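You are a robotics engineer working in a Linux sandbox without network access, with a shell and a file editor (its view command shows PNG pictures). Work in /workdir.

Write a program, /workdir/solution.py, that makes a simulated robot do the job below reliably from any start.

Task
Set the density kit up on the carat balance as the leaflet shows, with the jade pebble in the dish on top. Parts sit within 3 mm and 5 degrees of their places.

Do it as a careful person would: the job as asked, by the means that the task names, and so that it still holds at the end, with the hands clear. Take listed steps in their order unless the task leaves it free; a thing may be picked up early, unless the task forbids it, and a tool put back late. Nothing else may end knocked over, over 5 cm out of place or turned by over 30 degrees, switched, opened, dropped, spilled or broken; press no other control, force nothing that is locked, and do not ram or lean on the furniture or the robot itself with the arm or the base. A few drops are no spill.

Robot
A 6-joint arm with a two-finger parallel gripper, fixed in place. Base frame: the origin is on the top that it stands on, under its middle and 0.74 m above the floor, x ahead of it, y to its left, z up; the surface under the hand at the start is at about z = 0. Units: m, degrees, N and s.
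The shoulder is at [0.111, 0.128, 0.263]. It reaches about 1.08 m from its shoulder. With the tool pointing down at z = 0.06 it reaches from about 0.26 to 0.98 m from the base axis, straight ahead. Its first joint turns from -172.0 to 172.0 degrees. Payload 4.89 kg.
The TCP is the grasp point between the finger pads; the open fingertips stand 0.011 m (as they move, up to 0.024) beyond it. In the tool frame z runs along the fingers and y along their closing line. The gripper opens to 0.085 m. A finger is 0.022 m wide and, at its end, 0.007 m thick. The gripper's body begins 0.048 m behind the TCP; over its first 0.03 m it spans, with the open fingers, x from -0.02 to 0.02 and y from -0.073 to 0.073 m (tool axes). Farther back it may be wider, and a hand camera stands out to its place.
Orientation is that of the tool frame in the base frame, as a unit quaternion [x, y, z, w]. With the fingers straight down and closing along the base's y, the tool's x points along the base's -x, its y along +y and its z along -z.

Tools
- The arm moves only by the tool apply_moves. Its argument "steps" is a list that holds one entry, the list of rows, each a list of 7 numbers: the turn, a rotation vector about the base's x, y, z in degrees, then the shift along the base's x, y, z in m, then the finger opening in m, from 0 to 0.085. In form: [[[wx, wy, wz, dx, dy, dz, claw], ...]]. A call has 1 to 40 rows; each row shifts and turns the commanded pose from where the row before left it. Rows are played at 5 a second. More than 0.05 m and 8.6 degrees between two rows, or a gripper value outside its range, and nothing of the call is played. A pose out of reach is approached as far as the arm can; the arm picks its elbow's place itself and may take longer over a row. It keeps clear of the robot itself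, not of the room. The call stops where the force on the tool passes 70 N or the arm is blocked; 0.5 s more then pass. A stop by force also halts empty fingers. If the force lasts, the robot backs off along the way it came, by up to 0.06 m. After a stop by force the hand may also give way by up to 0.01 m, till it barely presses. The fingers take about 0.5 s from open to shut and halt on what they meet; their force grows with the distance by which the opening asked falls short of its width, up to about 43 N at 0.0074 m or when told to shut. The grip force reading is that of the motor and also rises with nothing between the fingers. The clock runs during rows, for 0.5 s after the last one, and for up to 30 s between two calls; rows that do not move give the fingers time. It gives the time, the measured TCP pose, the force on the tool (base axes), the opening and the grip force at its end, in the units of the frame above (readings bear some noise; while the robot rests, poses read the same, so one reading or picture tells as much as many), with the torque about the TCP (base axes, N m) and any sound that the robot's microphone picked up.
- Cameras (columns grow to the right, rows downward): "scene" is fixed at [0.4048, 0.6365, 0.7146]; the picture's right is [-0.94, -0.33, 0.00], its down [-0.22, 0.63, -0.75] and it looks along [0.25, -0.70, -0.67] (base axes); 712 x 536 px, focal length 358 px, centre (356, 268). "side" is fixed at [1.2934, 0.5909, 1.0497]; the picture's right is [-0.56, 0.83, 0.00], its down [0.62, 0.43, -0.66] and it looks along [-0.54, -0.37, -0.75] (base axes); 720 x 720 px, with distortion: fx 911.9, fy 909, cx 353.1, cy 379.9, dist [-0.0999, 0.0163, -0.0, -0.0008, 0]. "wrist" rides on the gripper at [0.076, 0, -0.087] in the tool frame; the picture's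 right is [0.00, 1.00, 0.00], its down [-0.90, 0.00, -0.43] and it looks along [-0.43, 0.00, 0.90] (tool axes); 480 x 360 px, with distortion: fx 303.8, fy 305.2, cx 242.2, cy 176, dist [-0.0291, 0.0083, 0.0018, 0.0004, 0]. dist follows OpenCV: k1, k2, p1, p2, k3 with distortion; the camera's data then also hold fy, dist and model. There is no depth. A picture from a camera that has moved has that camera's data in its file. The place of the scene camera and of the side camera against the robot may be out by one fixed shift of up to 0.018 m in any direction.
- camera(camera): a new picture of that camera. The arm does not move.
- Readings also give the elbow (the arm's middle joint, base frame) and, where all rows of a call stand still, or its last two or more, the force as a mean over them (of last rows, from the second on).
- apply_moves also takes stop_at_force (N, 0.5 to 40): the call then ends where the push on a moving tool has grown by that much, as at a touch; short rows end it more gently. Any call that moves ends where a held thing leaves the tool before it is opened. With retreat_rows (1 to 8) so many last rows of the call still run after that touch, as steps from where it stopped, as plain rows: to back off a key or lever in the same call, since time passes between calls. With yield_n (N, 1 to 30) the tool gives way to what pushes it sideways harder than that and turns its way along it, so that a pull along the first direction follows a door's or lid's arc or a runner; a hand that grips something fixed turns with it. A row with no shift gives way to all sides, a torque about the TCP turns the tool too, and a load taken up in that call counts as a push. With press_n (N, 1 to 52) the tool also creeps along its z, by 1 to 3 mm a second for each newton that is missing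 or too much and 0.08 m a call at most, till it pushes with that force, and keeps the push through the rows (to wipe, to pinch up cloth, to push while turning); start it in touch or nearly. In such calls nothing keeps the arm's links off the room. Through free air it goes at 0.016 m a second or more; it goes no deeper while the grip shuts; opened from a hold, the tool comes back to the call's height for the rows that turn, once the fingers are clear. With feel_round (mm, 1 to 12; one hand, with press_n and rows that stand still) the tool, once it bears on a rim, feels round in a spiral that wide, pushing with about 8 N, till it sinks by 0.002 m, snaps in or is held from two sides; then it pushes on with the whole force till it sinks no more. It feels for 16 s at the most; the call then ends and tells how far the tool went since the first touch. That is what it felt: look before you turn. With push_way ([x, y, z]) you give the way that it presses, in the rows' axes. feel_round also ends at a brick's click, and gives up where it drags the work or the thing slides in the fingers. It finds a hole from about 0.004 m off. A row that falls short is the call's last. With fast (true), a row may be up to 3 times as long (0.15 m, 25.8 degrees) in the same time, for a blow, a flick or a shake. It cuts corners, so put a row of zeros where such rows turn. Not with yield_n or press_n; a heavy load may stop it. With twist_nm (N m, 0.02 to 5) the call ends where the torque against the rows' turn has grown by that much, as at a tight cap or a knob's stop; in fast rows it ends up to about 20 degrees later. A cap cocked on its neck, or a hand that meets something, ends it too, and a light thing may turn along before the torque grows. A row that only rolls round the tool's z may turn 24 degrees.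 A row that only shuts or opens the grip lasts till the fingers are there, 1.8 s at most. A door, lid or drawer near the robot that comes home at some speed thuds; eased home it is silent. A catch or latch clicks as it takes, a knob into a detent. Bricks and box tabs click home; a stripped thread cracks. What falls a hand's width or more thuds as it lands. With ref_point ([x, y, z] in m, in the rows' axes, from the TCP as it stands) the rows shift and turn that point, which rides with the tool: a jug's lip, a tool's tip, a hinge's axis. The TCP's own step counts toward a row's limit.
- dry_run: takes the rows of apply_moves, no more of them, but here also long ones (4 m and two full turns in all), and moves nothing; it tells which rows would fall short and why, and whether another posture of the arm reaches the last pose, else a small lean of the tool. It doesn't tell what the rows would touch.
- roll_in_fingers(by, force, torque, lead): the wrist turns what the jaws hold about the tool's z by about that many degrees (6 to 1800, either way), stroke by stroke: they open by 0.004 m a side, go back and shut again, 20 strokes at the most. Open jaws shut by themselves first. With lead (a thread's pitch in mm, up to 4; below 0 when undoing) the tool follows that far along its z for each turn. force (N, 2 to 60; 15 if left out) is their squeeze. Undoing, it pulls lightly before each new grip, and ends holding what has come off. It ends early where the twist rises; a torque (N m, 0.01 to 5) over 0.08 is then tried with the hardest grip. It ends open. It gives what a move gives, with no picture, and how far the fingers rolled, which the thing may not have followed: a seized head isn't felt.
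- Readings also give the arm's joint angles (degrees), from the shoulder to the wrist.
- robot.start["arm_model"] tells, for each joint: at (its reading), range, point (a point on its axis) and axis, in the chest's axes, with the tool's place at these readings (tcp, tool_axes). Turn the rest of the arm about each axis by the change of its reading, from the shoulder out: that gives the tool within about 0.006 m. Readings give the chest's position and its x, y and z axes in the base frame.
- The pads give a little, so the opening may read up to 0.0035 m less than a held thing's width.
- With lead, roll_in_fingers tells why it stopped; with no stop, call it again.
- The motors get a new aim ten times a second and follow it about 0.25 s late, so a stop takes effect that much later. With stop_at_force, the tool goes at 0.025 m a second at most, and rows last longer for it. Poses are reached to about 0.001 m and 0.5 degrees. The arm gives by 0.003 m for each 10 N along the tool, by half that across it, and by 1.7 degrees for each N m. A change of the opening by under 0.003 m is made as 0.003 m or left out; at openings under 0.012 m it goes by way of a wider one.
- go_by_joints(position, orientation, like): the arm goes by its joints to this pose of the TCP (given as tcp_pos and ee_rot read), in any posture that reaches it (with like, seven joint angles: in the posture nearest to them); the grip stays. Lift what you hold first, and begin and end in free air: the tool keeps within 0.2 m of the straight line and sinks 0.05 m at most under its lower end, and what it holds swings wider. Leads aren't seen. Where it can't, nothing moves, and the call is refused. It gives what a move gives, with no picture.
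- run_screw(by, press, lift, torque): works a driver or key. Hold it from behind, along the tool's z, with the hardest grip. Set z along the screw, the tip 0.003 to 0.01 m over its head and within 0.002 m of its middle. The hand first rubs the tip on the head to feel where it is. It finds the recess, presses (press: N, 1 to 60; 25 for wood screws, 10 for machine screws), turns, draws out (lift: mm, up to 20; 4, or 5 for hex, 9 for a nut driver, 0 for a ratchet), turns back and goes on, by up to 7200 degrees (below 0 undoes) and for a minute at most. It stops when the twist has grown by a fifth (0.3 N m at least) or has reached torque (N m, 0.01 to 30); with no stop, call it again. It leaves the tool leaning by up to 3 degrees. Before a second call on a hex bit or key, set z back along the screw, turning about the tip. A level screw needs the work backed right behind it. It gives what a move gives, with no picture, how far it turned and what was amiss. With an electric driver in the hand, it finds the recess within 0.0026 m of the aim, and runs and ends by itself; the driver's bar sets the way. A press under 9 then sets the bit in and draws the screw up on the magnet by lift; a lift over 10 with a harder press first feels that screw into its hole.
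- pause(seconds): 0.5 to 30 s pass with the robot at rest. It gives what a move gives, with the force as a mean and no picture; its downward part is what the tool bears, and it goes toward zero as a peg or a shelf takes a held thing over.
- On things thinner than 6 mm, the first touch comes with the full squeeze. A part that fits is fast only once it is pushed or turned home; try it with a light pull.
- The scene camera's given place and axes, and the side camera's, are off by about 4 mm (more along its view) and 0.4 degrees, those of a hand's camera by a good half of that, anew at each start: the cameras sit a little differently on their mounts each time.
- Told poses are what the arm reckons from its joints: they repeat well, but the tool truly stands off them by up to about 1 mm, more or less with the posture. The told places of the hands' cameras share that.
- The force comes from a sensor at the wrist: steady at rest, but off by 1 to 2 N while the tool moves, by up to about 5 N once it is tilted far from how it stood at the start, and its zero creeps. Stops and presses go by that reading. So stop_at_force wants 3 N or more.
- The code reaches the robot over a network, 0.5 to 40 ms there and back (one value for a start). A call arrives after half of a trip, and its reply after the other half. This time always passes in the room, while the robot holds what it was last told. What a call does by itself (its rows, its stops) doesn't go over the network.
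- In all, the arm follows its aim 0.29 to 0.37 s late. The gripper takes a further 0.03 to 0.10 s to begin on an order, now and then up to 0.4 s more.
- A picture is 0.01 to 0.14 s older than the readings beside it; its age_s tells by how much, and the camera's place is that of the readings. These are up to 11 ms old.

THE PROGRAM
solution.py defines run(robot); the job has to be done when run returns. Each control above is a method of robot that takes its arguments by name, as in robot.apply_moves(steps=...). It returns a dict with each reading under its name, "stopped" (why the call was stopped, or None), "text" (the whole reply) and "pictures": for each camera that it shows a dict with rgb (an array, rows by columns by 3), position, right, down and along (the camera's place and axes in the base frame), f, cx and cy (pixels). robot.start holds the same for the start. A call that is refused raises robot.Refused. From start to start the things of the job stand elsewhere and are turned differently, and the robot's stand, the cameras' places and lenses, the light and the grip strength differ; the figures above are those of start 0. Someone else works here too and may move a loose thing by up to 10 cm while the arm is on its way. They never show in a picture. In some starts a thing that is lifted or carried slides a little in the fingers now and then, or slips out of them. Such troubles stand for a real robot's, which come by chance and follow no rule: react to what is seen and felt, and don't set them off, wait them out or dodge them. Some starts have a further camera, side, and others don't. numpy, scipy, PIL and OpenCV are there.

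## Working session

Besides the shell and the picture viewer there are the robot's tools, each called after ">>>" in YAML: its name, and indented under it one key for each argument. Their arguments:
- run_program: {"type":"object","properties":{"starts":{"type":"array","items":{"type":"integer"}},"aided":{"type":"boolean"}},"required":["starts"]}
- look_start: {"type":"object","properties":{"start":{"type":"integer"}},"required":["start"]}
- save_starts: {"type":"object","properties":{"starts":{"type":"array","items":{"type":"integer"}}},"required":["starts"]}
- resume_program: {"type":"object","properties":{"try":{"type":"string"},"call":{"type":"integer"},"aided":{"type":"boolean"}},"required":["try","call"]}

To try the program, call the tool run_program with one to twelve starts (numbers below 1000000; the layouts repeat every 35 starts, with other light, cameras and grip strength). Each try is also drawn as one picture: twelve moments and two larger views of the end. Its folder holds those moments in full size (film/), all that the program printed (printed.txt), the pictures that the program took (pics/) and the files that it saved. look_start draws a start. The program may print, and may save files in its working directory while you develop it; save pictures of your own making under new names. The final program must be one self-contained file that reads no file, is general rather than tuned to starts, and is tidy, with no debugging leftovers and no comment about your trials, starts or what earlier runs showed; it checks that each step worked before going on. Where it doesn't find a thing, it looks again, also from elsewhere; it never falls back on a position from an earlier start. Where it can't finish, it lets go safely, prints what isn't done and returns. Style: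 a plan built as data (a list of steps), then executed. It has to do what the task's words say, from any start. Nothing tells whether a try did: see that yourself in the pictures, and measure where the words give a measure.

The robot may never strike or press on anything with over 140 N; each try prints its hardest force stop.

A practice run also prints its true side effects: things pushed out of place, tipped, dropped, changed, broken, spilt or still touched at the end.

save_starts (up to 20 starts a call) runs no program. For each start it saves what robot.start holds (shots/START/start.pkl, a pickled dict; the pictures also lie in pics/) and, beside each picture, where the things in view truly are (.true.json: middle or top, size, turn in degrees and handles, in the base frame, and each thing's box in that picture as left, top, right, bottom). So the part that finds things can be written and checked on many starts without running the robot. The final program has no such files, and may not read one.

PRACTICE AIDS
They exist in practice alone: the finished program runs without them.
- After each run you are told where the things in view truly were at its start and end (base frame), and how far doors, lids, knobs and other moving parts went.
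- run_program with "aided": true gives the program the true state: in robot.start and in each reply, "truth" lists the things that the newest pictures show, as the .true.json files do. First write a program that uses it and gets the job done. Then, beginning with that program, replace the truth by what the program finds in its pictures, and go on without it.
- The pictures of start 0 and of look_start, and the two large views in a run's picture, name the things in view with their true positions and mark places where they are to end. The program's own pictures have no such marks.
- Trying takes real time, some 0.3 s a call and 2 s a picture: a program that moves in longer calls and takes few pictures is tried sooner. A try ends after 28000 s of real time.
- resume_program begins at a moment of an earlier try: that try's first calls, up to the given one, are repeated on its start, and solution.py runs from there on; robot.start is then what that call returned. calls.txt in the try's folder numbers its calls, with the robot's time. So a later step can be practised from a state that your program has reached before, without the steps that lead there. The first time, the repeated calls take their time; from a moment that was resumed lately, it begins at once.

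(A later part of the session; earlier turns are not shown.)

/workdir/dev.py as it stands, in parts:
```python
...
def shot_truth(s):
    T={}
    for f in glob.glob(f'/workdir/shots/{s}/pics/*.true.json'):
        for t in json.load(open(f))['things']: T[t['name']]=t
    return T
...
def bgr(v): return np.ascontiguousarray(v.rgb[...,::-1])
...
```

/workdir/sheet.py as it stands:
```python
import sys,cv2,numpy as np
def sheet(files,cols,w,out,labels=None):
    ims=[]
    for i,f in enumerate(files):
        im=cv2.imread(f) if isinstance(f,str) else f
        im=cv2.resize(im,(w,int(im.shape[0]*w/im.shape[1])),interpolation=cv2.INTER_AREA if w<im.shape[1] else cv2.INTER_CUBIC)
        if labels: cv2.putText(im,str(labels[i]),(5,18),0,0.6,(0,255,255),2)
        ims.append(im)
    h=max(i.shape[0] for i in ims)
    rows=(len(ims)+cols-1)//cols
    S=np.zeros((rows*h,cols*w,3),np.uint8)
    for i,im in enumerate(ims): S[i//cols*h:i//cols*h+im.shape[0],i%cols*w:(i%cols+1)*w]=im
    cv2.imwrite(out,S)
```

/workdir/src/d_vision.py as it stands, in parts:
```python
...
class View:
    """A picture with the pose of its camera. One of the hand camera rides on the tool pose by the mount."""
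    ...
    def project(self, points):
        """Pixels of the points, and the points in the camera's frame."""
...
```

```bash
cd /workdir && cat src/h_job.py src/x_debug.py
```

```text
# ---------------------------------------------------------------- doing the job

FOUND = 0.45
SEATED = np.array([0.003, 0.003, 0.003, 2 * DEG, 2 * DEG, 3 * DEG])
IN_HAND = np.array([1.5 * MM, 1.0 * MM, 0.5 * MM, 1.0 * DEG, 0.7 * DEG, 1.0 * DEG])
SLID = np.array([0.004, 0.001, 0.004, 1.0 * DEG, 5 * DEG, 1.5 * DEG])
NUDGES = np.array([(0, 0), (0, 0), (1, 0), (-1, 0), (0, 1), (0, -1), (1.2, 1.2), (-1.2, -1.2), (1.2, -1.2), (-1.2, 1.2)]) * MM


def misfit(name, T, seat):
    """How far the part at T is from this seat, sideways, in height and in angle; turns that leave it alike don't count."""
    shape, error = SHAPES[name], inverse(seat) @ T
    shift = carry(error, shape.middle) - shape.middle
    turn = abs(wrap(yaw_of(error) * 2 * PI / shape.period)) * shape.period / (2 * PI) if shape.period else 0.0
    return np.hypot(*shift[:2]), abs(shift[2]), max(turn, tilt_of(error))


class Job(Rig):
    """Finds the things, and moves the parts one by one."""

    def __init__(self, robot):
        super().__init__(robot)
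        self.bench, self.grasp, self.seated, self.lost = np.eye(4), None, [], set()

    # ---- finding

    def find_balance(self):
        """Spots the balance in the scene camera, and makes sure of it with the hand camera."""
        pictures = self.robot.start['pictures']
        for attempt in range(3):
            score, T = spot_balance(View(pictures['scene']))[0]
            if score > 0.33 or attempt == 2:
                break
            self.move(self.arm.drawn_in(self.tool, 0.4 - 0.05 * attempt, 0.1), TRAVEL)
            pictures = self.robot.camera(camera='scene')['pictures']
        self.move(shifted(self.tool, UP * max(0.33 - self.tool[2, 3], MM)), TRAVEL)
        self.unseen = [box(span(2), span(2), (0, 0.27))]
        views = self.look_round(carry(T, (0, 0.02, 0.05)), 0.42, 3)
        shape = SHAPES[BALANCE]
        sweep = Sweep(views, flat(*T[:2, 3], 0, yaw_of(T)), span(0.25), span(0.25), 0.005)
        guesses = [guess for turn in (0, PI) for guess in sweep.best(shape, 2, yaws=turn + np.arange(-3, 3.1, 1.5) * DEG)]
        T = max((fit(shape, guess, views) for guess in guesses), key=lambda found: found.merit).pose
        found = fit(shape, T, views, reaches=(6, 6, 4, 3, 2, 1.5, 1.5), mount=self.mount)
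        if found.merit < 0.5:
            raise Unable("the balance isn't to be seen")
        self.bench = self.places[BALANCE] = found.pose
        self.room.append(box(span(2), (-1, -0.41), (0, 2), self.bench))
        return views

    def look_over_table(self, sides, spots=(-0.3, 0.3), depth=0.03, count=3):
        spots = sorted((carry(self.bench, (u, depth, 0.03)) for u in spots), key=lambda p: np.linalg.norm(p - self.tool[:3, 3]))
        return [view for spot in spots for view in self.look_round(spot, 0.42, count, taken=sides)]

    def seek(self, name, *sweeps):
        """Searches the sweeps for a thing, and notes its place if it is there."""
        yaws = np.arange(-24, 25, 1.2) * DEG if name == LEAFLET else None
        others, avoid = self.blockers([name]), Solids(STAND + self.things([name]))
        found = max((search(name, sweep, others, avoid, yaws) for sweep in sweeps), key=lambda found: found.merit)
        self.note('seek', name, found)
        if found.merit >= FOUND:
            self.places[name] = found.pose
            self.lost.discard(name)
        return found.merit >= FOUND

    def table_sweep(self, views):
        return Sweep(views, self.bench, span(0.6), (-0.33, 0.28), 0.005)

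    def survey(self):
        """Finds every thing on the table from above, and sets the hand camera's mount right on the balance."""
        views = self.find_balance()
        self.unseen = [box(span(2), (-0.41, -0.05), (0, 0.27), self.bench), box(span(2), (-0.05, 0.3), (0, 0.16), self.bench)]
        views += self.look_over_table([])
        self.places[BALANCE] = fit(SHAPES[BALANCE], self.bench, views, reaches=(4, 3, 2, 1.5, 1.5), mount=self.mount).pose
        missing = [LEAFLET, REST, BRIDGE, HANGER, FRAME, PEBBLE, DISH, CUP]
        for depth in (0.15, -0.1, None):
            sweep = self.table_sweep(views)
            missing = [name for name in missing if not self.seek(name, sweep)]
            if not missing or depth is None:
                break
            views += self.look_over_table(views, (-0.35, 0, 0.35), depth, 2)
        self.lost.update(missing)
        self.unseen = [] if LEAFLET in self.places else self.unseen[:1]
        close = self.look_round(carry(self.bench, (0, 0, PAN_TOP)), 0.19, 4, [BALANCE])
        found = fit(SHAPES[BALANCE], self.places[BALANCE], close + views[:3], reaches=(6, 4, 3, 2, 1.5, 1.5, 1.5),
                    others=self.blockers([BALANCE]), mount=self.mount)
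        self.note('calibrate', BALANCE, found)
        self.places[BALANCE] = found.pose
        self.refresh(views, [BALANCE])

    def refresh(self, views, without):
        """Fits the loose things in these views anew, and returns those that are no longer where they were."""
        gone = []
        for name, T in list(self.places.items()):
            if name in without or name in self.seated:
                continue
            found = measure(name, T, views, self.slack(T), self.blockers([name]))
            if found.merit > 0.55 and found.seen > 1:
                self.places[name] = found.pose
            elif found.seen > 0.6 and found.support * min(1.0, found.tinted + 0.4) < 0.4:
                self.note('gone', name, found)
                gone.append(name)
        return gone

    @staticmethod
    def slack(T):
        return RESTING if tilt_of(T) < 1.5 * DEG and abs(T[2, 3]) < 0.002 else LOOSE

    def look_at(self, name, count=2, distance=0.2):
        shape = SHAPES[name]
        points = carry(self.places[name], shape.marks[::5, :3])
        return self.look_round(points, distance + 0.4 * np.ptp(points[:, 2]), count, [name])

    def find_again(self, name):
        """Looks for a thing that isn't where it was: round that place first, then all over the table."""
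        if name in self.places:
            centre = carry(self.places[name], SHAPES[name].middle) * (1, 1, 0)
            views = self.look_round(centre + 0.03 * UP, 0.38, 3, [name])
            if self.seek(name, Sweep(views, shifted(self.bench, centre - self.bench[:3, 3]), span(0.26), span(0.26), 0.004)):
                return True
        views = []
        for depth in (0.03, 0.15, -0.1):
            views += self.look_over_table(views, (-0.33, 0, 0.33), depth, 2)
            top = Sweep(views, self.places[BALANCE] @ flat(z=PLATE_TOP), span(0.17), span(0.17), 0.004)
            if self.seek(name, self.table_sweep(views), top):
                return True
        return False

    def locate(self, name):
        """Measures a part that isn't seated from close by, and its neighbours with it."""
        for attempt in range(3):
            if (attempt or name in self.lost) and not self.find_again(name):
                break
            views = self.look_at(name)
            T, others = self.places[name], self.blockers([name])
            found = measure(name, T, views, self.slack(T), others, reaches=(10, 6, 4, 3, 2, 1.5, 1.5))
            if found.merit < FOUND and T[2, 3] > 0.03:
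                found = grope(name, T, views, LOOSE, others, span(0.006), span(0.006), (0, 0.007, 0.014), (0,))
            self.note('locate', name, found)
            if found.merit >= FOUND:
                self.places[name] = found.pose
                for other in self.refresh(views, [name, BALANCE]):
                    self.find_again(other)
                return
        raise Unable(f"the {name} isn't to be seen")

    # ---- choosing a grip

    def rise(self, name, T):
        """How far the part at T has to go up to be above the things near it."""
        lowest = (carry(T, SHAPES[name].balls[:, :3])[:, 2] - SHAPES[name].balls[:, 3]).min()
        near = np.vstack([moved_balls(SHAPES[other].balls, P) for other, P in self.places.items() if other not in (name, LEAFLET)])
        near = near[np.linalg.norm(near[:, :2] - carry(T, SHAPES[name].middle)[:2], axis=1) < 0.16]
        return max((near[:, 2] + near[:, 3]).max(initial=0) + 0.02 - lowest, 0.03)

    def column_cost(self, name, T, grip, solids):
        """What speaks against taking the tool straight up from the part at T with this grip; inf if it can't be done."""
        tool = T @ grip.pose
        lean = np.arccos(np.clip(-tool[2, 2], -1, 1))
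        if lean > 62 * DEG:
            return np.inf
        column = np.array([shifted(tool, UP * h) for h in np.linspace(0, max(self.rise(name, T), self.over(name, T, tool)), 14)])
        joints, fine = self.arm.solve(column)[:2]
        if not fine.all():
            return np.inf
        hand = hand_balls(grip.opening)
        floor = (carry(tool, hand[:, :3])[:, 2] - hand[:, 3]).min()
        gap = self.arm.clearance(column, hand, solids).min()
        if gap < 0.0025 or floor < 0.001:
            return np.inf
        stretch = max(0.0, 1 - joints[:, 2].min() / (35 * DEG))
        roll = max(0.0, np.abs(joints[:, 5]).max() / PI - 0.8)
        return (lean / (25 * DEG)) ** 2 + 1.5 * max(0.0, 1 - gap / 0.015) + 2 * stretch + roll

    def choose(self, step, targets):
        """The best grip that serves both where the part is and at one of the targets, with that target; else None."""
        name, T = step.part, self.places[step.part]
        solids = Solids(self.room[1:] + self.unseen + self.things([name]))
        own = Solids(placed(SHAPES[name].solids, np.eye(4)))
        picks = []
        for grip in grips_on(step, T):
            hand = moved_balls(hand_balls(grip.opening), grip.pose)
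            if min((own.distance(hand[:, :3] + h * T[2, :3]) - hand[:, 3]).min() for h in (0, 0.015, 0.03, 0.05)) > 0.002:
                picks.append((grip.cost + self.column_cost(name, T, grip, solids), grip))
        best, choice = np.inf, None
        for cost, grip in sorted(picks, key=lambda pair: pair[0]):
            if cost >= best:
                break
            for target in targets:
                rolls = self.arm.solve(np.array([T @ grip.pose, target @ grip.pose]))[0][:, 5]
                total = cost + 0.1 * abs(rolls[1] - rolls[0])
                total += self.column_cost(name, target, grip, solids) if total < best else 0
                if total < best:
                    best, choice = total, (grip, target)
        return choice

    def seats(self, step):
        period = SHAPES[step.part].period or 15 * DEG
        return [self.places[step.onto] @ flat(z=step.height, yaw=turn) for turn in np.arange(0, 2 * PI - 1e-6, period)]

    def free_spots(self, name, near, lie):
        """Poses in which to set a part down, lying as given, in the clearest places near it."""
        grid = np.array([(u, v, 0.02) for u in np.arange(-0.42, 0.43, 0.03) for v in np.arange(-0.12, 0.19, 0.03)])
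        grid = carry(self.bench, grid)
        room = Solids([box(*[span(h, c) for h, c in zip(STAND[0][1][:2], STAND[0][0][:2, 3])], (0, 0.1))] + self.things([name])).distance(grid)
        worth = np.minimum(room, 0.11) - 0.08 * np.linalg.norm((grid - near)[:, :2], axis=1)
        spots = []
        for index in np.argsort(-worth):
            if room[index] > 0.065 and len(spots) < 3 and all(np.linalg.norm(grid[index] - spot) > 0.1 for spot in spots):
                spots.append(grid[index])
        return [flat(*spot[:2], 0, turn) @ lie for spot in spots for turn in np.arange(12) * PI / 6]

    # ---- taking and putting

    def settle(self, B, point=(0, 0, 0), tries=5):
        """Brings the tool to B more closely than one move does; this point of the tool counts most."""
        for attempt in range(tries):
            error = carry(B, point) - carry(self.tool, point)
            turned = apart(self.tool, B)[1] > (0.2 + 0.1 * attempt) * DEG
            self.note('settle', '', f'{(error / MM).round(2)} {(rotvec(B[:3, :3] @ self.tool[:3, :3].T) / DEG).round(2)}')
            if np.linalg.norm(error * (1, 1, 0.5)) < 0.3 * MM and not turned:
                break
            goal = B if turned else shifted(self.tool, error)
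            self.play([between(self.tool, goal, share) for share in (0.5, 1)])

    def over(self, name, T, tool):
        """How far the tool has to go up for its fingers to be above the part at T."""
        balls = moved_balls(SHAPES[name].balls, T)
        return max((balls[:, 2] + balls[:, 3]).max() + 0.04 - tool[2, 3], 0.045)

    def take(self, step, grip):
        """Grips the part and lifts it clear of its neighbours."""
        name, T = step.part, self.places[step.part]
        over, rise = self.over(name, T, T @ grip.pose), self.rise(name, T)
        self.grip(grip.opening)
        self.go(shifted(T @ grip.pose, UP * max(over, rise)))
        self.move(shifted(T @ grip.pose, UP * over), CARRY)
        found = measure(name, T, [self.look()], self.slack(T) * (0.2, 0.2, 0.02, 0.1, 0.1, 0.2), self.blockers([name]))
        self.note('hover', name, found)
        if found.seen > 0.15 and (found.support < 0.42 or misfit(name, found.pose, T)[0] > 0.004):
            self.lost.add(name)
            raise Trouble(f'the {name} is no longer where it was')
        if name != PEBBLE:
            T = found.pose
        self.settle(shifted(T @ grip.pose, UP * over), tries=1)
        if not self.play(timed(line(self.tool, T @ grip.pose), NEAR), stop_at_force=5):
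            raise Trouble(f'the fingers met something on their way down to the {name}')
        self.settle(T @ grip.pose, tries=2)
        self.grip(grip.width - step.squeeze)
        self.note('gripped', name, None)
        if not -0.006 < self.width - grip.width < 0.006 or self.width < self.claw + 0.0008:
            self.grip(grip.opening)
            raise Trouble(f"the jaws didn't close on the {name}")
        self.held, self.grasp, self.in_hand = name, grip, inverse(self.tool) @ T
        self.in_hand[1, 3] = inverse(grip.pose)[1, 3]
        self.held_width = self.width
        del self.places[name]
        self.move(shifted(self.tool, UP * 0.015), NEAR / 2)
        self.move(shifted(self.tool, UP * (rise - 0.015)), CARRY / 2)
        self.check_hand()

    def holding(self):
        return self.width > max(self.held_width - 0.004, self.claw + 0.0008)

    def check_hand(self):
        """Makes sure that the part is still in the fingers, and measures how it sits there. Returns the view."""
        if not self.holding():
            raise Trouble(f'the {self.held} is no longer in the fingers')
        view = self.look()
        if self.held == PEBBLE:
            return view
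        near = copy.copy(view)
        near.tool = np.eye(4)
        found = measure(self.held, self.in_hand, [near], IN_HAND, reaches=(8, 6, 4, 3, 2, 1.5, 1.5))
        if found.support < 0.58:
            slides = np.arange(-0.012, 0.0121, 0.004)
            other = grope(self.held, self.in_hand, [near], SLID, None, slides, (0,), slides + 0.006, np.arange(-14, 15, 7) * DEG)
            self.note('in hand?', self.held, found)
            if other.support > found.support + 0.08:
                found = other
        self.note('in hand', self.held, found)
        if found.support > 0.4:
            self.in_hand = found.pose
        return view

    def bring(self, place, speed=NEAR):
        """Moves the held part straight to this pose, if the hand has room there."""
        goal = place @ inverse(self.in_hand)
        hand = hand_balls(self.grasp.opening)
        if self.arm.clearance(line(self.tool, goal), hand, self.obstacles()).min() < -0.002:
            raise Trouble(f'the {self.held} has slid so far that the hand has no room')
        self.move(goal, speed, stop_at_force=8)

    def lower(self, place, speed):
        """Lowers the held part straight down to the height of this pose, or till it touches."""
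        down = place[2, 3] - (self.tool @ self.in_hand)[2, 3]
        return self.play(timed(line(self.tool, shifted(self.tool, UP * down)), speed), stop_at_force=4)

    def aim_at(self, step, target, view):
        """The target, after the thing that bears it has been measured again in this view."""
        T = self.places[step.onto]
        slack = np.array([MM, MM, 0.1 * MM, 0.03 * DEG, 0.03 * DEG, 0.3 * DEG])
        found = fit(SHAPES[step.onto], T, [view], slack, (4, 3, 2, 1.5, 1.5), self.blockers([step.onto]))
        self.note('target', step.onto, found)
        return found.pose @ inverse(T) @ target if found.seen > 0.1 and found.support > 0.45 else target

    def seat(self, step, target):
        """Lowers the held part onto its seat and lets go; where it meets a rim, tries a little to the side."""
        name, rise = step.part, self.rise(step.part, target)
        self.go(shifted(target, UP * rise) @ inverse(self.in_hand))
        self.check_hand()
        self.bring(shifted(target, UP * min(rise, step.entry + 0.015)))
        self.check_hand()
        for nudge in NUDGES:
            self.bring(shifted(target, UP * (step.entry + step.drop + 0.003)))
            aim = self.aim_at(step, target, self.check_hand())
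            ready = shifted(aim, self.bench[:3, :2] @ nudge + UP * (step.entry + step.drop + 0.003))
            self.settle(ready @ inverse(self.in_hand), carry(self.in_hand, (0, 0, step.meets)))
            self.note('aligned', name, aim)
            self.lower(shifted(aim, UP * step.drop), CREEP)
            self.note('lowered', name, aim)
            self.check_hand()
            sideways, height, angle = misfit(name, self.tool @ self.in_hand, aim)
            if sideways < 0.003 and height < step.drop + max(0.002, step.entry - 0.005) and angle < 4 * DEG:
                return self.release(aim)
            self.note('event', name, f'not in: {sideways:.4f} {height:.4f} {angle / DEG:.1f}')
            self.move(shifted(self.tool, UP * (step.entry + 0.004 - min(height, step.entry))), NEAR / 2)
        raise Trouble(f"the {name} doesn't go onto its seat")

    def set_down(self, place):
        """Stands the held part on the table and lets go."""
        rise = self.rise(self.held, place)
        self.go(shifted(place, UP * rise) @ inverse(self.in_hand))
        self.check_hand()
        self.bring(shifted(place, UP * 0.012))
        self.check_hand()
        self.settle(shifted(place, UP * 0.008) @ inverse(self.in_hand), tries=2)
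        self.lower(shifted(place, UP * -0.002), CREEP)
        self.release(place)

    def release(self, T):
        name, self.held = self.held, None
        self.places[name] = T
        self.grip(self.grasp.opening)
        over = self.over(name, T, self.tool)
        self.move(shifted(self.tool, UP * 0.02), NEAR / 2)
        self.move(shifted(self.tool, UP * (over - 0.02)), CARRY / 2)

    def withdraw(self, height=0.2):
        """Takes the tool straight up, as far toward this height as the arm reaches, and opens an empty hand."""
        column = np.array([shifted(self.tool, UP * h) for h in np.arange(0, max(height - self.tool[2, 3], 0.02) + 0.01, 0.01)])
        fine = np.logical_and.accumulate(self.arm.solve(column)[1])
        if fine.sum() > 1:
            self.play(timed(column[fine], CARRY / 2))
        if not self.held:
            self.grip(OPEN)

    def recover(self):
        """After a trouble: gets the hand free, and sets down what it still holds."""
        if self.held and not self.holding():
            self.places[self.held] = flat(*carry(self.tool @ self.in_hand, SHAPES[self.held].middle)[:2])
            self.lost.add(self.held)
            self.held = None
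        self.withdraw(0.36 if self.arm.clearance([self.tool], self.balls(), Solids(self.things()))[0] < 0.05 else 0.2)
        if self.held:
            self.check_hand()
            grip = Grip(inverse(self.in_hand), self.grasp.width, self.grasp.opening, 0.0)
            solids = Solids(self.room[1:] + self.unseen + self.things())
            spots = self.free_spots(self.held, self.tool[:3, 3], np.eye(4))
            costs = [self.column_cost(self.held, spot, grip, solids) + 0.2 * apart(spot @ grip.pose, self.tool)[1] for spot in spots]
            if not np.isfinite(costs).any():
                raise Unable(f'there is no room to set the {self.held} down')
            self.set_down(spots[np.argmin(costs)])

    # ---- the steps

    def is_seated(self, step, views):
        name, seat = step.part, self.seats(step)[0]
        found = measure(name, self.places[name], views, SEATED, self.blockers([name]))
        sideways, height, angle = misfit(name, found.pose, seat)
        self.note('seated', name, found, np.array([sideways / MM, height / MM, angle / DEG]).round(2))
        if found.merit < FOUND:
            return False
        self.places[name] = found.pose
        if name == PEBBLE:
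            return sideways < 0.012 and height < 0.005
        return sideways < 0.0026 and height < 0.0025 and angle < 4 * DEG

    def move_part(self, step):
        """Takes the part to its seat; if no grip serves for that, to a free spot from where one does."""
        name = step.part
        self.locate(name)
        T = self.places[name]
        choice = self.choose(step, self.seats(step))
        if choice:
            self.note('chosen', name, choice[0])
            self.take(step, choice[0])
            self.seat(step, choice[1])
            return True
        for lie in (np.eye(4), shifted(T, -carry(T, SHAPES[name].middle) * (1, 1, 0))):
            choice = self.choose(step, self.free_spots(name, T[:3, 3], lie))
            if choice:
                self.note('event', name, choice[0], 'regrasp')
                self.take(step, choice[0])
                self.set_down(choice[1])
                return False
        raise Unable(f'there is no room to grip the {name}')

    def do(self, step):
        for _ in range(8):
            try:
                placed_it = self.move_part(step)
                self.grip(OPEN)
                if placed_it and self.is_seated(step, self.look_at(step.part, 3)):
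                    self.seated.append(step.part)
                    return
            except Trouble as trouble:
                print(f'{trouble}; trying again')
                self.note('trouble', step.part, '')
                self.recover()
        raise Unable(f"the {step.part} doesn't stay on its seat")

    def note(self, *what):
        pass


def run(robot):
    job = Job(robot)
    job.survey()
    for step in PLAN:
        job.do(step)
    job.withdraw(0.42)


import pickle, traceback, time
np.set_printoptions(suppress=True, linewidth=170)
LOG = []
_look = Rig.look
def look(self):
    v = _look(self)
    LOG.append(('view', {k: x for k, x in vars(v).items() if k != 'light'}, self.mount.copy(), dict(self.places), self.held, self.in_hand.copy(), self.width))
    return v
Rig.look = look
def short(T): return f'{(T[:3,3]*1000).round(1)} y{yaw_of(T)/DEG:.1f} t{tilt_of(T)/DEG:.1f}'
def diff(A, B): return f'd{((A[:3,3]-B[:3,3])*1000).round(1)} r{(rotvec(A[:3,:3]@B[:3,:3].T)/DEG).round(1)}'
def note(self, what, name, x, *more):
    n = sum(e[0] == 'view' for e in LOG)
    t = f'[{n-1}] {what} {name} '
    if isinstance(x, Fit):
        ref = self.in_hand if what[:7] == 'in hand' else self.places.get(name)
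        t += f's{x.support:.2f} n{x.seen:.1f} c{x.tinted:.1f} ' + (diff(x.pose, ref) if ref is not None and what not in ('seek','seated') else short(x.pose))
    elif isinstance(x, Grip):
        T = self.places[name] @ x.pose
        t += f'at {(x.pose[:3,3]*1000).round()} w{x.width} o{x.opening:.3f} lean {np.arccos(-T[2,2])/DEG:.0f}'
    elif what in ('aligned', 'lowered'):
        t += diff(self.tool @ self.in_hand, x) + f" F{self.reply.get('mean force', self.reply['force'])} {str(self.reply['stopped'])[:30]}"
    elif x is None:
        t += f"w{self.width} claw{self.claw:.4f} f{self.reply['gripper_force']} F{self.reply['force']}"
    else: t += str(x)
    if what == 'calibrate':
        X = inverse(MOUNT) @ self.mount; t += f' mount {(X[:3,3]*1000).round(1)} {(rotvec(X)/DEG).round(2)}'
    t += ' '.join(['', *map(str, more)])
    LOG.append(('note', t, x.pose if isinstance(x, (Fit, Grip)) else x))
    open('notes.txt', 'a').write(t + '\n')
    if what in ('trouble', 'gone', 'event'): print(t)
Job.note = note
_run = run
def run(robot):
    try: _run(robot)
    except Exception: print(traceback.format_exc()[-600:])
    pickle.dump(dict(log=LOG, start={k: v for k, v in robot.start.items() if k != 'pictures'}), open('log.pkl', 'wb'))
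```

```bash
cd /workdir && cat dev.py; ls runs; ls runs/010_start1; cat runs/010_start1/notes.txt | cut -c1-220 | head -150
```

```text
import pickle,sys,json,glob,os,time
for f in sorted(glob.glob('/workdir/src/[a-w]_*.py')): exec(compile(open(f).read(),f,'exec'))
from sheet import sheet
np.set_printoptions(suppress=True,linewidth=170)
def overlay(view,shape,T,others=None,z=3,pad=15,size=None):
    pts,pix,loc,n=project_edges(shape,T,view,unhidden(shape,T,view,others))
    im=cv2.resize(view.rgb[...,::-1],None,fx=z,fy=z,interpolation=cv2.INTER_CUBIC)
    if not len(pix): return im
    for u in pix: cv2.circle(im,(int(round(((u[0]+.5)*z-.5)*8)),int(round(((u[1]+.5)*z-.5)*8))),8,(0,255,255),-1,cv2.LINE_AA,3)
    c=(pix.min(0)+pix.max(0))/2*z; h=((pix.max(0)-pix.min(0)).max()/2+pad)*z
    h=int(h); im=cv2.copyMakeBorder(im,h+9,h+9,h+9,h+9,0); c=c.astype(int)+h+9
    return im[c[1]-h:c[1]+h,c[0]-h:c[0]+h]
def shot_truth(s):
    T={}
    for f in glob.glob(f'/workdir/shots/{s}/pics/*.true.json'):
        for t in json.load(open(f))['things']: T[t['name']]=t
    return T
def bal_true(t): return flat(*t['centre'][:2],0,(t['yaw']-180)*DEG)@flat(0,-.032)

def revive(d,mount=None):
    v=View.__new__(View); v.__dict__.update(d)
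    v.light=cv2.GaussianBlur((v.rgb.astype(np.float32)/255)**2.2,(0,0),0.7)
    if mount is not None: v.mount=mount
    return v
def load_survey(s):
    f=sorted(glob.glob(f'/workdir/runs/*_start{s}/survey.pkl'))[-1]
    d=pickle.load(open(f,'rb')); m=d['views'][0]['mount'].copy()
    d['views']=[revive(v,m) for v in d['views']]; d['scene']=revive(d['scene']); d['mount']=m
    arm=Arm(d['start'])
    for v in d['views']: v.cover(np.c_[arm.solve(v.tool[None])[3][0], np.full(5, 0.075)])
    return d
def bgr(v): return np.ascontiguousarray(v.rgb[...,::-1])
def load_log(run):
    d=pickle.load(open(glob.glob(f'/workdir/runs/{run}*/log.pkl')[0],'rb')); V=[]
    for e in d['log']:
        if e[0]=='view':
            v=revive(e[1],e[2]); v.places,v.held,v.in_hand,v.width=e[3:]; V.append(v)
    return V,d
def full(v,items,z=2):
    im=cv2.resize(bgr(v),None,fx=z,fy=z,interpolation=cv2.INTER_CUBIC)
    for k,(n,T) in enumerate(items):
        oth=Solids([x for m,P in items if m!=n for x in placed(SHAPES[m].blockers,P)])
        pix=project_edges(SHAPES[n],T,v,unhidden(SHAPES[n],T,v,oth))[1]
        for u in pix: cv2.circle(im,(int(round(((u[0]+.5)*z-.5)*8)),int(round(((u[1]+.5)*z-.5)*8))),8,[(0,255,255),(0,0,255),(0,255,0),(255,0,255)][k%4],-1,cv2.LINE_AA,3)
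    return im
def scene_of(v,names=None):
    it=[(v.held,v.tool@v.in_hand)] if v.held else []
    return it+[(n,T) for n,T in v.places.items() if names is None or n in names]
003_start30
004_start0
005_start0
006_start0
007_start1
007_start13
007_start3
008_start0
008_start10
008_start11
008_start12
008_start14
008_start2
008_start4
008_start42
008_start5
008_start6
008_start8
008_start9
009_start0
010_start0
010_start1
011_start0
calls.txt
film
film.png
log.pkl
notes.txt
pics
printed.txt
solution.py
[8] seek leaflet s0.86 n2.0 c1.0 [ 702.2 -220.5    0.6] y-3.3 t0.0
[8] seek hanger rest s0.89 n2.4 c1.0 [380.1 -94.9  -0.5] y0.1 t0.0
[8] seek bridge s0.69 n3.6 c0.9 [782.4  16.9  -0.3] y72.9 t0.0
[8] seek hanger s0.87 n3.6 c1.0 [422.6 123.   -0.2] y155.2 t0.0
[8] seek frame s0.83 n3.5 c1.0 [841.  -92.8  -0.3] y177.6 t0.0
[8] seek pebble s1.00 n2.5 c1.0 [308.8 103.5   0.3] y178.9 t0.0
[8] seek dish s0.69 n5.3 c1.0 [404.5  30.6  -0.4] y1.1 t0.0
[8] seek cup s0.74 n4.9 c1.0 [917.9   3.   -0.2] y-1.2 t0.0
[12] calibrate balance s0.81 n6.0 c1.0 d[-0.1  0.   0.1] r[ 0.  -0.   0.1] mount [ 1.  -0.5 -0.8] [-0.26  0.27  0.09]
[14] locate frame s0.80 n1.4 c1.0 d[-0.3 -0.2  0.4] r[ 0. -0. -0.]
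[14] chosen frame at [-54.  -0. 123.] w0.0078 o0.034 lean 0
[15] hover frame s0.82 n0.7 c1.0 d[ 0.1 -0.5  0. ] r[0. 0. 0.]
[15] settle  [ 0.27 -0.23  0.16] [ 0.28  0.21 -0.12]
[15] settle  [-0.03 -0.13  0.65] [-0.   -0.19 -0.1 ]
[15] settle  [ 0.17 -0.43 -0.25] [-0.07  0.38  0.22]
[15] gripped frame w0.0081 claw0.0000 f35.0 F[-0.6, -0.3, 0.5]
[16] in hand frame s0.92 n0.5 c1.0 d[ 0.3 -0.4 -0.1] r[ 0.  -0.2  0. ]
[17] in hand frame s0.82 n0.5 c1.0 d[ 0.   0.1 -0. ] r[-0.1  0.1  0. ]
[18] in hand frame s0.78 n0.5 c1.0 d[ 0. -0. -0.] r[ 0.  0. -0.]
[19] in hand frame s0.81 n0.5 c1.0 d[-0.  0.  0.] r[-0.  0.  0.]
[19] target balance s0.75 n0.6 c1.0 d[-0.2 -0.1  0. ] r[0. 0. 0.]
[19] settle  [-0.61 -1.1   0.47] [-0.13  0.3   0.16]
[19] settle  [ 1.07  0.37 -0.09] [ 0.08 -0.29  0.13]
[19] settle  [ 0.9   0.66 -0.71] [-0.   -0.21 -0.35]
[19] settle  [-0.6 -0.6  0.5] [-0.    0.11  0.13]
[19] settle  [-0.1  0.  -0. ] [-0.    0.11  0.13]
[19] aligned frame d[ 0.1 -0.  16.6] r[ 0.  -0.1 -0.1] F[0.16, 0.41, -1.4] None
[19] lowered frame d[0.5 0.3 0.6] r[ 0.  -0.1 -0.1] F[1.38, -0.48, 1.54] None
[20] in hand frame s0.84 n0.5 c1.0 d[ 0.   0.1 -0. ] r[-0.   0.1 -0. ]
[23] seated frame s0.78 n2.0 c1.0 [599.7 -64.7  66.1] y-179.7 t0.1 [0.35 0.35 0.14]
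[25] locate bridge s0.65 n1.2 c0.9 d[0.4 0.3 0.2] r[ 0.   0.  -0.1]
[25] chosen bridge at [  0. -35.  35.] w0.0576 o0.084 lean 0
[26] hover bridge s0.69 n0.5 c0.9 d[-0.3 -0.4  0. ] r[ 0.   0.  -0.1]
[26] settle  [-0.2  -0.22  0.1 ] [ 0.09 -0.16 -0.33]
[26] settle  [-0.7  -0.42 -0.1 ] [0.07 0.33 0.21]
[26] settle  [ 0.4  -0.02 -0.1 ] [-0.34 -0.07 -0.26]
[26] gripped bridge w0.058 claw0.0496 f34.6 F[-0.4, 0.4, 3.3]
[27] in hand bridge s0.70 n0.4 c0.5 d[ 0.3  0.2 -0.2] r[0. 0. 0.]
[28] in hand bridge s0.72 n0.4 c0.9 d[-0.   0.1  0. ] r[-0.2 -0.  -0.2]
[29] in hand bridge s0.71 n0.4 c0.9 d[ 0.  -0.1 -0. ] r[0.1 0.  0.1]
[30] in hand bridge s0.68 n0.4 c0.9 d[ 0.  -0.1  0. ] r[0.1 0.  0. ]
[30] target balance s0.88 n0.0 c1.0 d[-0.2  0.1  0. ] r[0. 0. 0.]
[30] settle  [-0.01 -0.29 -0.25] [-0.37  0.05 -0.19]
[30] settle  [ 0.06 -0.05  0.49] [ 0.2  -0.23 -0.2 ]
[30] settle  [-0.23 -0.44 -1.11] [-0.29  0.09  0.13]
[30] settle  [0.17 0.76 0.49] [-0.29  0.09  0.13]
[30] settle  [ 0.47 -0.44  0.29] [-0.29  0.09  0.13]
[30] aligned bridge d[-0.5  0.4  9.3] r[ 0.3 -0.1 -0.1] F[-0.12, 0.28, -0.76] None
[30] lowered bridge d[ 0.2 -0.1  1.4] r[ 0.3 -0.1 -0.1] F[-0.03, 0.4, -0.68] None
[31] in hand bridge s0.72 n0.4 c0.9 d[-0.  0.  0.] r[-0.1 -0.   0. ]
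[34] seated bridge s0.68 n1.8 c0.9 [600.6 -65.3  61.9] y-0.1 t0.2 [0.62 0.14 0.23]
[36] locate cup s0.71 n2.2 c1.0 d[-0.1 -0.7 -0.1] r[ 0.  -0.   0.3]
[36] chosen cup at [ 0.  0. 65.] w0.051 o0.077 lean 0
[37] hover cup s0.78 n1.1 c1.0 d[0.  0.4 0. ] r[ 0. -0.  0.]
[37] settle  [-0.48  0.29  0.24] [-0.06 -0.09  0.13]
[37] settle  [-0.08  0.19  0.11] [-0.1  -0.11  0.07]
[37] gripped cup w0.0512 claw0.0480 f19.5 F[0.2, 0.0, 0.5]
[38] in hand cup s0.73 n0.7 c1.0 d[-0.   0.2 -0. ] r[-0.3 -0.1 -0. ]
[39] in hand cup s0.91 n0.7 c1.0 d[ 0.2 -0.3 -0.1] r[0.3 0.1 0. ]
[40] in hand cup s0.78 n0.7 c1.0 d[-0.4  0.1  0.1] r[-0.1 -0.2 -0. ]
[41] in hand cup s0.82 n0.7 c1.0 d[-0.2  0.   0.1] r[-0.  -0.1 -0. ]
[41] target bridge s0.64 n0.3 c0.6 d[-0.   0.4 -0. ] r[ 0.   0.  -0.1]
[41] settle  [ 0.15 -0.34 -0.16] [-0.39  0.14 -0.02]
[41] settle  [-0.16  0.38 -0.16] [-0.01 -0.21 -0.08]
[41] settle  [-0.09  0.3  -0.06] [ 0.   -0.09 -0.08]
[41] settle  [0.61 0.   0.44] [ 0.   -0.09 -0.08]
[41] settle  [-0.79 -0.4   0.64] [ 0.   -0.09 -0.08]
[41] aligned cup d[-0.5  0.2  9.6] r[-0.   0.1  0.1] F[0.29, 0.2, -0.11] None
[41] lowered cup d[-0.3  0.1  1. ] r[0.1 0.1 0.1] F[-0.1, 0.21, 2.58] None
[42] in hand cup s0.75 n0.7 c1.0 d[-0.2  0.1  0.1] r[-0.1 -0.1 -0. ]
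[45] seated cup s0.75 n3.3 c1.0 [600.  -64.8  93.4] y-15.2 t0.1 [0.55 0.98 0.23]
[47] locate hanger s0.86 n1.5 c1.0 d[0.4 0.  0.3] r[ 0.  -0.   0.1]
[47] chosen hanger at [  0.   0. 109.] w0.0176 o0.044 lean 0
[48] hover hanger s0.81 n0.5 c0.9 d[-0.   0.2 -0. ] r[ 0.   0.  -0.1]
[48] settle  [0.37 0.36 0.33] [-0.01  0.05 -0.09]
[48] settle  [-0.23 -0.44 -0.27] [ 0.01  0.12 -0.07]
[48] settle  [ 0.17  0.16 -0.37] [ 0.01  0.12 -0.07]
[48] gripped hanger w0.0179 claw0.0096 f26.7 F[0.1, 0.2, 0.7]
[49] in hand hanger s0.84 n0.3 c0.9 d[ 0.6  0.3 -0.2] r[-0.2  0.3 -0.1]
[50] in hand hanger s0.80 n0.3 c0.9 d[ 0.5  0.2 -0.3] r[-0.1  0.1 -0. ]
[51] in hand hanger s0.83 n0.3 c0.9 d[ 0.2  0.2 -0.2] r[-0.1  0.  -0. ]
[52] in hand hanger s0.82 n0.3 c0.9 d[ 0.1  0.  -0. ] r[-0.  0. -0.]
[52] target frame s0.72 n0.1 c1.0 d[-0.  -0.1  0. ] r[ 0. -0.  0.]
[52] settle  [ 0.42 -0.32  0.26] [-0.22  0.15  0.22]
[52] settle  [-0.36  0.16  0.56] [-0.26  0.09  0.17]
[52] settle  [ 0.12  1.13 -0.14] [ 0.2  -0.14 -0.28]
[52] settle  [ 0.42 -0.17 -0.14] [ 0.2  -0.14 -0.28]
[52] settle  [ 0.42 -0.17 -0.14] [ 0.2  -0.14 -0.28]
[52] aligned hanger d[ 0.6 -0.1 17.2] r[-0.2  0.1  0.3] F[0.17, 0.1, -0.68] None
[52] lowered hanger d[-0.   0.1  1.5] r[-0.2  0.2  0.3] F[-0.72, 0.67, 4.9] stopped in row 33: the force o
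[53] in hand hanger s0.72 n0.3 c0.9 d[ 0.1 -0.1 -0. ] r[ 0.1  0.  -0.1]
[56] seated hanger s0.80 n1.9 c1.0 [601.  -64.9 108.7] y-179.5 t0.2 [1.01 0.57 0.29]
[58] locate dish s0.81 n1.7 c1.0 d[-0.4 -0.2 -0.2] r[ 0.  -0.  -0.5]
[58] chosen dish at [ 0. -0. 30.] w0.0458 o0.072 lean 0
[59] hover dish s0.82 n0.9 c1.0 d[-0.2  0.1  0. ] r[-0. -0. -0.]
[59] settle  [ 0.17 -0.03 -0.2 ] [-0.06  0.33 -0.45]
[59] settle  [-0.03 -0.13  0.  ] [-0.34 -0.22  0.1 ]
[59] settle  [-0.03 -0.23  0.  ] [ 0.35 -0.01  0.1 ]
[59] gripped dish w0.0451 claw0.0408 f20.2 F[0.1, 0.2, 0.4]
[59] trouble dish 
```

View /workdir/runs/010_start1/film.png

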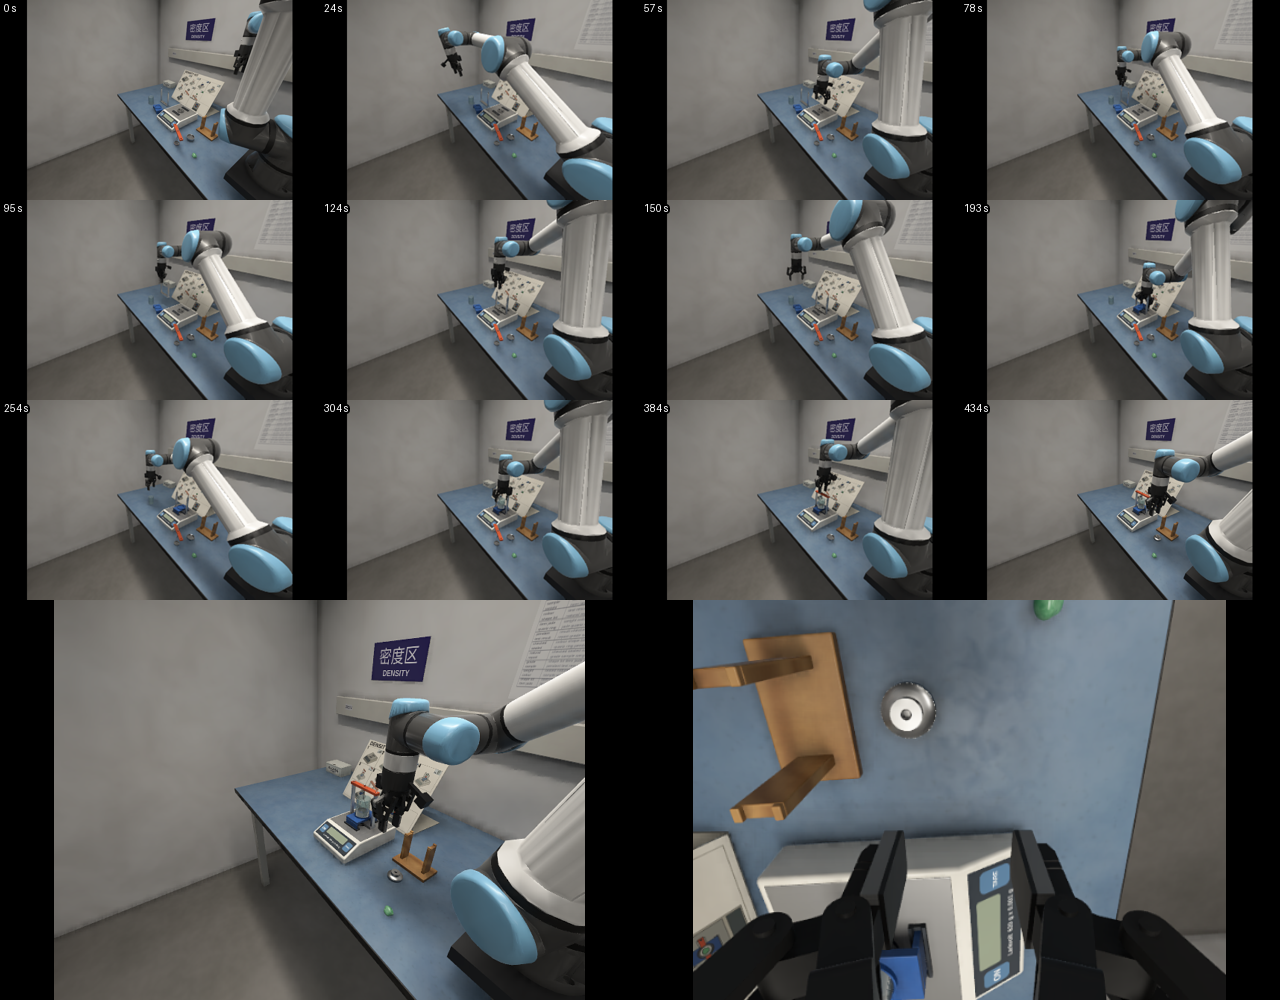

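```bash
cd /workdir && tail -12 runs/010_start1/calls.txt | cut -c1-400; cat runs/010_start1/printed.txt; ls runs/010_start1/pics | tail -5; python3 -c "
import json
for t in json.load(open('shots/1/pics/000_side.true.json'))['things'] if __import__('os').path.exists('shots/1/pics/000_side.true.json') else json.load(open('shots/1/pics/000_scene.true.json'))['things']: print(t)
"
```

```text
184 410.7 s apply_moves
185 413.1 s apply_moves
186 415.6 s apply_moves
187 415.6 s camera
188 417.1 s apply_moves
189 420.8 s apply_moves
190 422.3 s apply_moves
191 423.8 s apply_moves
192 425.6 s apply_moves
193 428.5 s apply_moves
194 430.7 s apply_moves
195 433.9 s apply_moves
the arm stopped short of its aim (stopped in row 8: the held thing left the tool; the commanded pose is now the measured one); trying again
[59] trouble dish 
ne)

During handling of the above exception, another exception occurred:

Traceback (most recent call last):
  File "solution.py", line 1563, in run
    try: _run(robot)
         ~~~~^^^^^^^
  File "solution.py", line 1525, in run
    job.do(step)
    ~~~~~~^^^^^^
  File "solution.py", line 1514, in do
    self.recover()
    ~~~~~~~~~~~~^^
  File "solution.py", line 1460, in recover
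    self.check_hand()
    ~~~~~~~~~~~~~~~^^
  File "solution.py", line 1362, in check_hand
    raise Trouble(f'the {self.held} is no longer in the fingers')
<run_path>.Trouble: the dish is no longer in the fingers

215_wrist.png
218_wrist.json
218_wrist.png
222_wrist.json
222_wrist.png
{'name': 'weighing frame', 'centre': [0.841, -0.093, 0.072], 'size': [0.116, 0.026, 0.144], 'yaw': 178.0, 'tilt': 0, 'foot_top_z': [0.0, 0.144], 'box': [139, 431, 236, 570]}
{'name': 'beaker bridge', 'centre': [0.782, 0.017, 0.018], 'size': [0.058, 0.1, 0.036], 'yaw': 73.0, 'tilt': 0, 'foot_top_z': [0.0, 0.036], 'box': [244, 495, 336, 578]}
{'name': 'density cup', 'centre': [0.918, 0.003, 0.035], 'size': [0.052, 0.051, 0.07], 'yaw': -14.0, 'tilt': 0, 'foot_top_z': [0.0, 0.07], 'box': [179, 560, 233, 633]}
{'name': 'basket hanger', 'centre': [0.423, 0.123, 0.053], 'size': [0.124, 0.032, 0.106], 'yaw': -25.0, 'tilt': 0, 'foot_top_z': [0.0, 0.106], 'box': [459, 353, 531, 424]}
{'name': 'weighing dish', 'centre': [0.404, 0.031, 0.011], 'size': [0.046, 0.046, 0.021], 'yaw': 42.0, 'tilt': 0, 'foot_top_z': [0.0, 0.021], 'box': [428, 372, 456, 395]}
{'name': 'jade pebble', 'centre': [0.309, 0.104, 0.008], 'size': [0.028, 0.023, 0.02], 'yaw': 177.0, 'tilt': 29, 'foot_top_z': [-0.006, 0.023], 'box': [502, 372, 514, 379]}
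{'name': 'leaflet', 'centre': [0.697, -0.316, 0.133], 'size': [0.42, 0.193, 0.265], 'yaw': 177.0, 'tilt': 0, 'foot_top_z': [0.0, 0.265], 'box': [-39, 200, 293, 522]}
{'name': 'hanger rest', 'centre': [0.38, -0.095, 0.056], 'size': [0.12, 0.07, 0.111], 'yaw': 180.0, 'tilt': 0, 'foot_top_z': [0.0, 0.111], 'box': [349, 289, 419, 382]}
{'name': 'sample bag', 'centre': [0.155, -0.387, 0.01], 'size': [0.09, 0.13, 0.02], 'yaw': 174.0, 'tilt': 0, 'foot_top_z': [0.0, 0.02], 'box': [288, 237, 360, 274]}
```

```bash
cd /workdir && ls runs/010_start1/film | head -30; cat > t1.py <<'E'
from dev import *
d=pickle.load(open('runs/006_start0/out.pkl','rb'))
print(type(d), len(d), d[0].keys())
ims=[]
T=shot_truth(0)
c=np.array(T['weighing dish']['centre'])
for i in range(57,67):
    e=d[i]; v=View(e['pic'])
    p=v.project(c[None])[0][0]; print(i,e['name'],p, v.eye-c)
    im=cv2.copyMakeBorder(bgr(v),100,100,100,100,0)
    x,y=(p+100).astype(int)
    if 0<p[0]<480 and 0<p[1]<360: ims.append(cv2.resize(im[y-70:y+70,x-70:x+70],None,fx=3,fy=3,interpolation=cv2.INTER_CUBIC))
ims=ims[:9]
while len(ims)%3: ims.append(ims[0]*0)
cv2.imwrite('v/a.png',np.vstack([np.hstack(ims[i:i+3]) for i in range(0,len(ims),3)]))
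E
python3 t1.py
```

```text
00_0s.png
01_24s.png
02_57s.png
03_78s.png
04_95s.png
05_124s.png
06_150s.png
07_193s.png
08_254s.png
09_304s.png
10_384s.png
11_434s.png
<class 'list'> 99 dict_keys(['name', 'pic', 'tool', 'cmd', 'w', 'yaw', 'pitch', 'dist'])
57 dish [239.5997796  147.28581586] [0.05   0.0119 0.1417]
58 dish [241.19491223 145.9902389 ] [0.026  0.043  0.1417]
59 dish [242.72978003 147.58748491] [-0.0139  0.0498  0.1409]
60 dish [244.11244052 148.57703907] [-0.0461  0.0255  0.1417]
61 dish [244.19405775 150.02947072] [-0.0514 -0.0144  0.1412]
62 dish [243.72134005 152.04370052] [-0.027  -0.0472  0.1413]
63 dish [240.78159484 151.49526997] [ 0.013  -0.0521  0.141 ]
64 dish [240.06771239 149.32131377] [ 0.0448 -0.0279  0.1418]
65 dish [243.00522538 146.81581225] [-0.0007  0.1222  0.1023]
66 dish [240.80119239 147.55871757] [0.1063 0.0604 0.1032]
```

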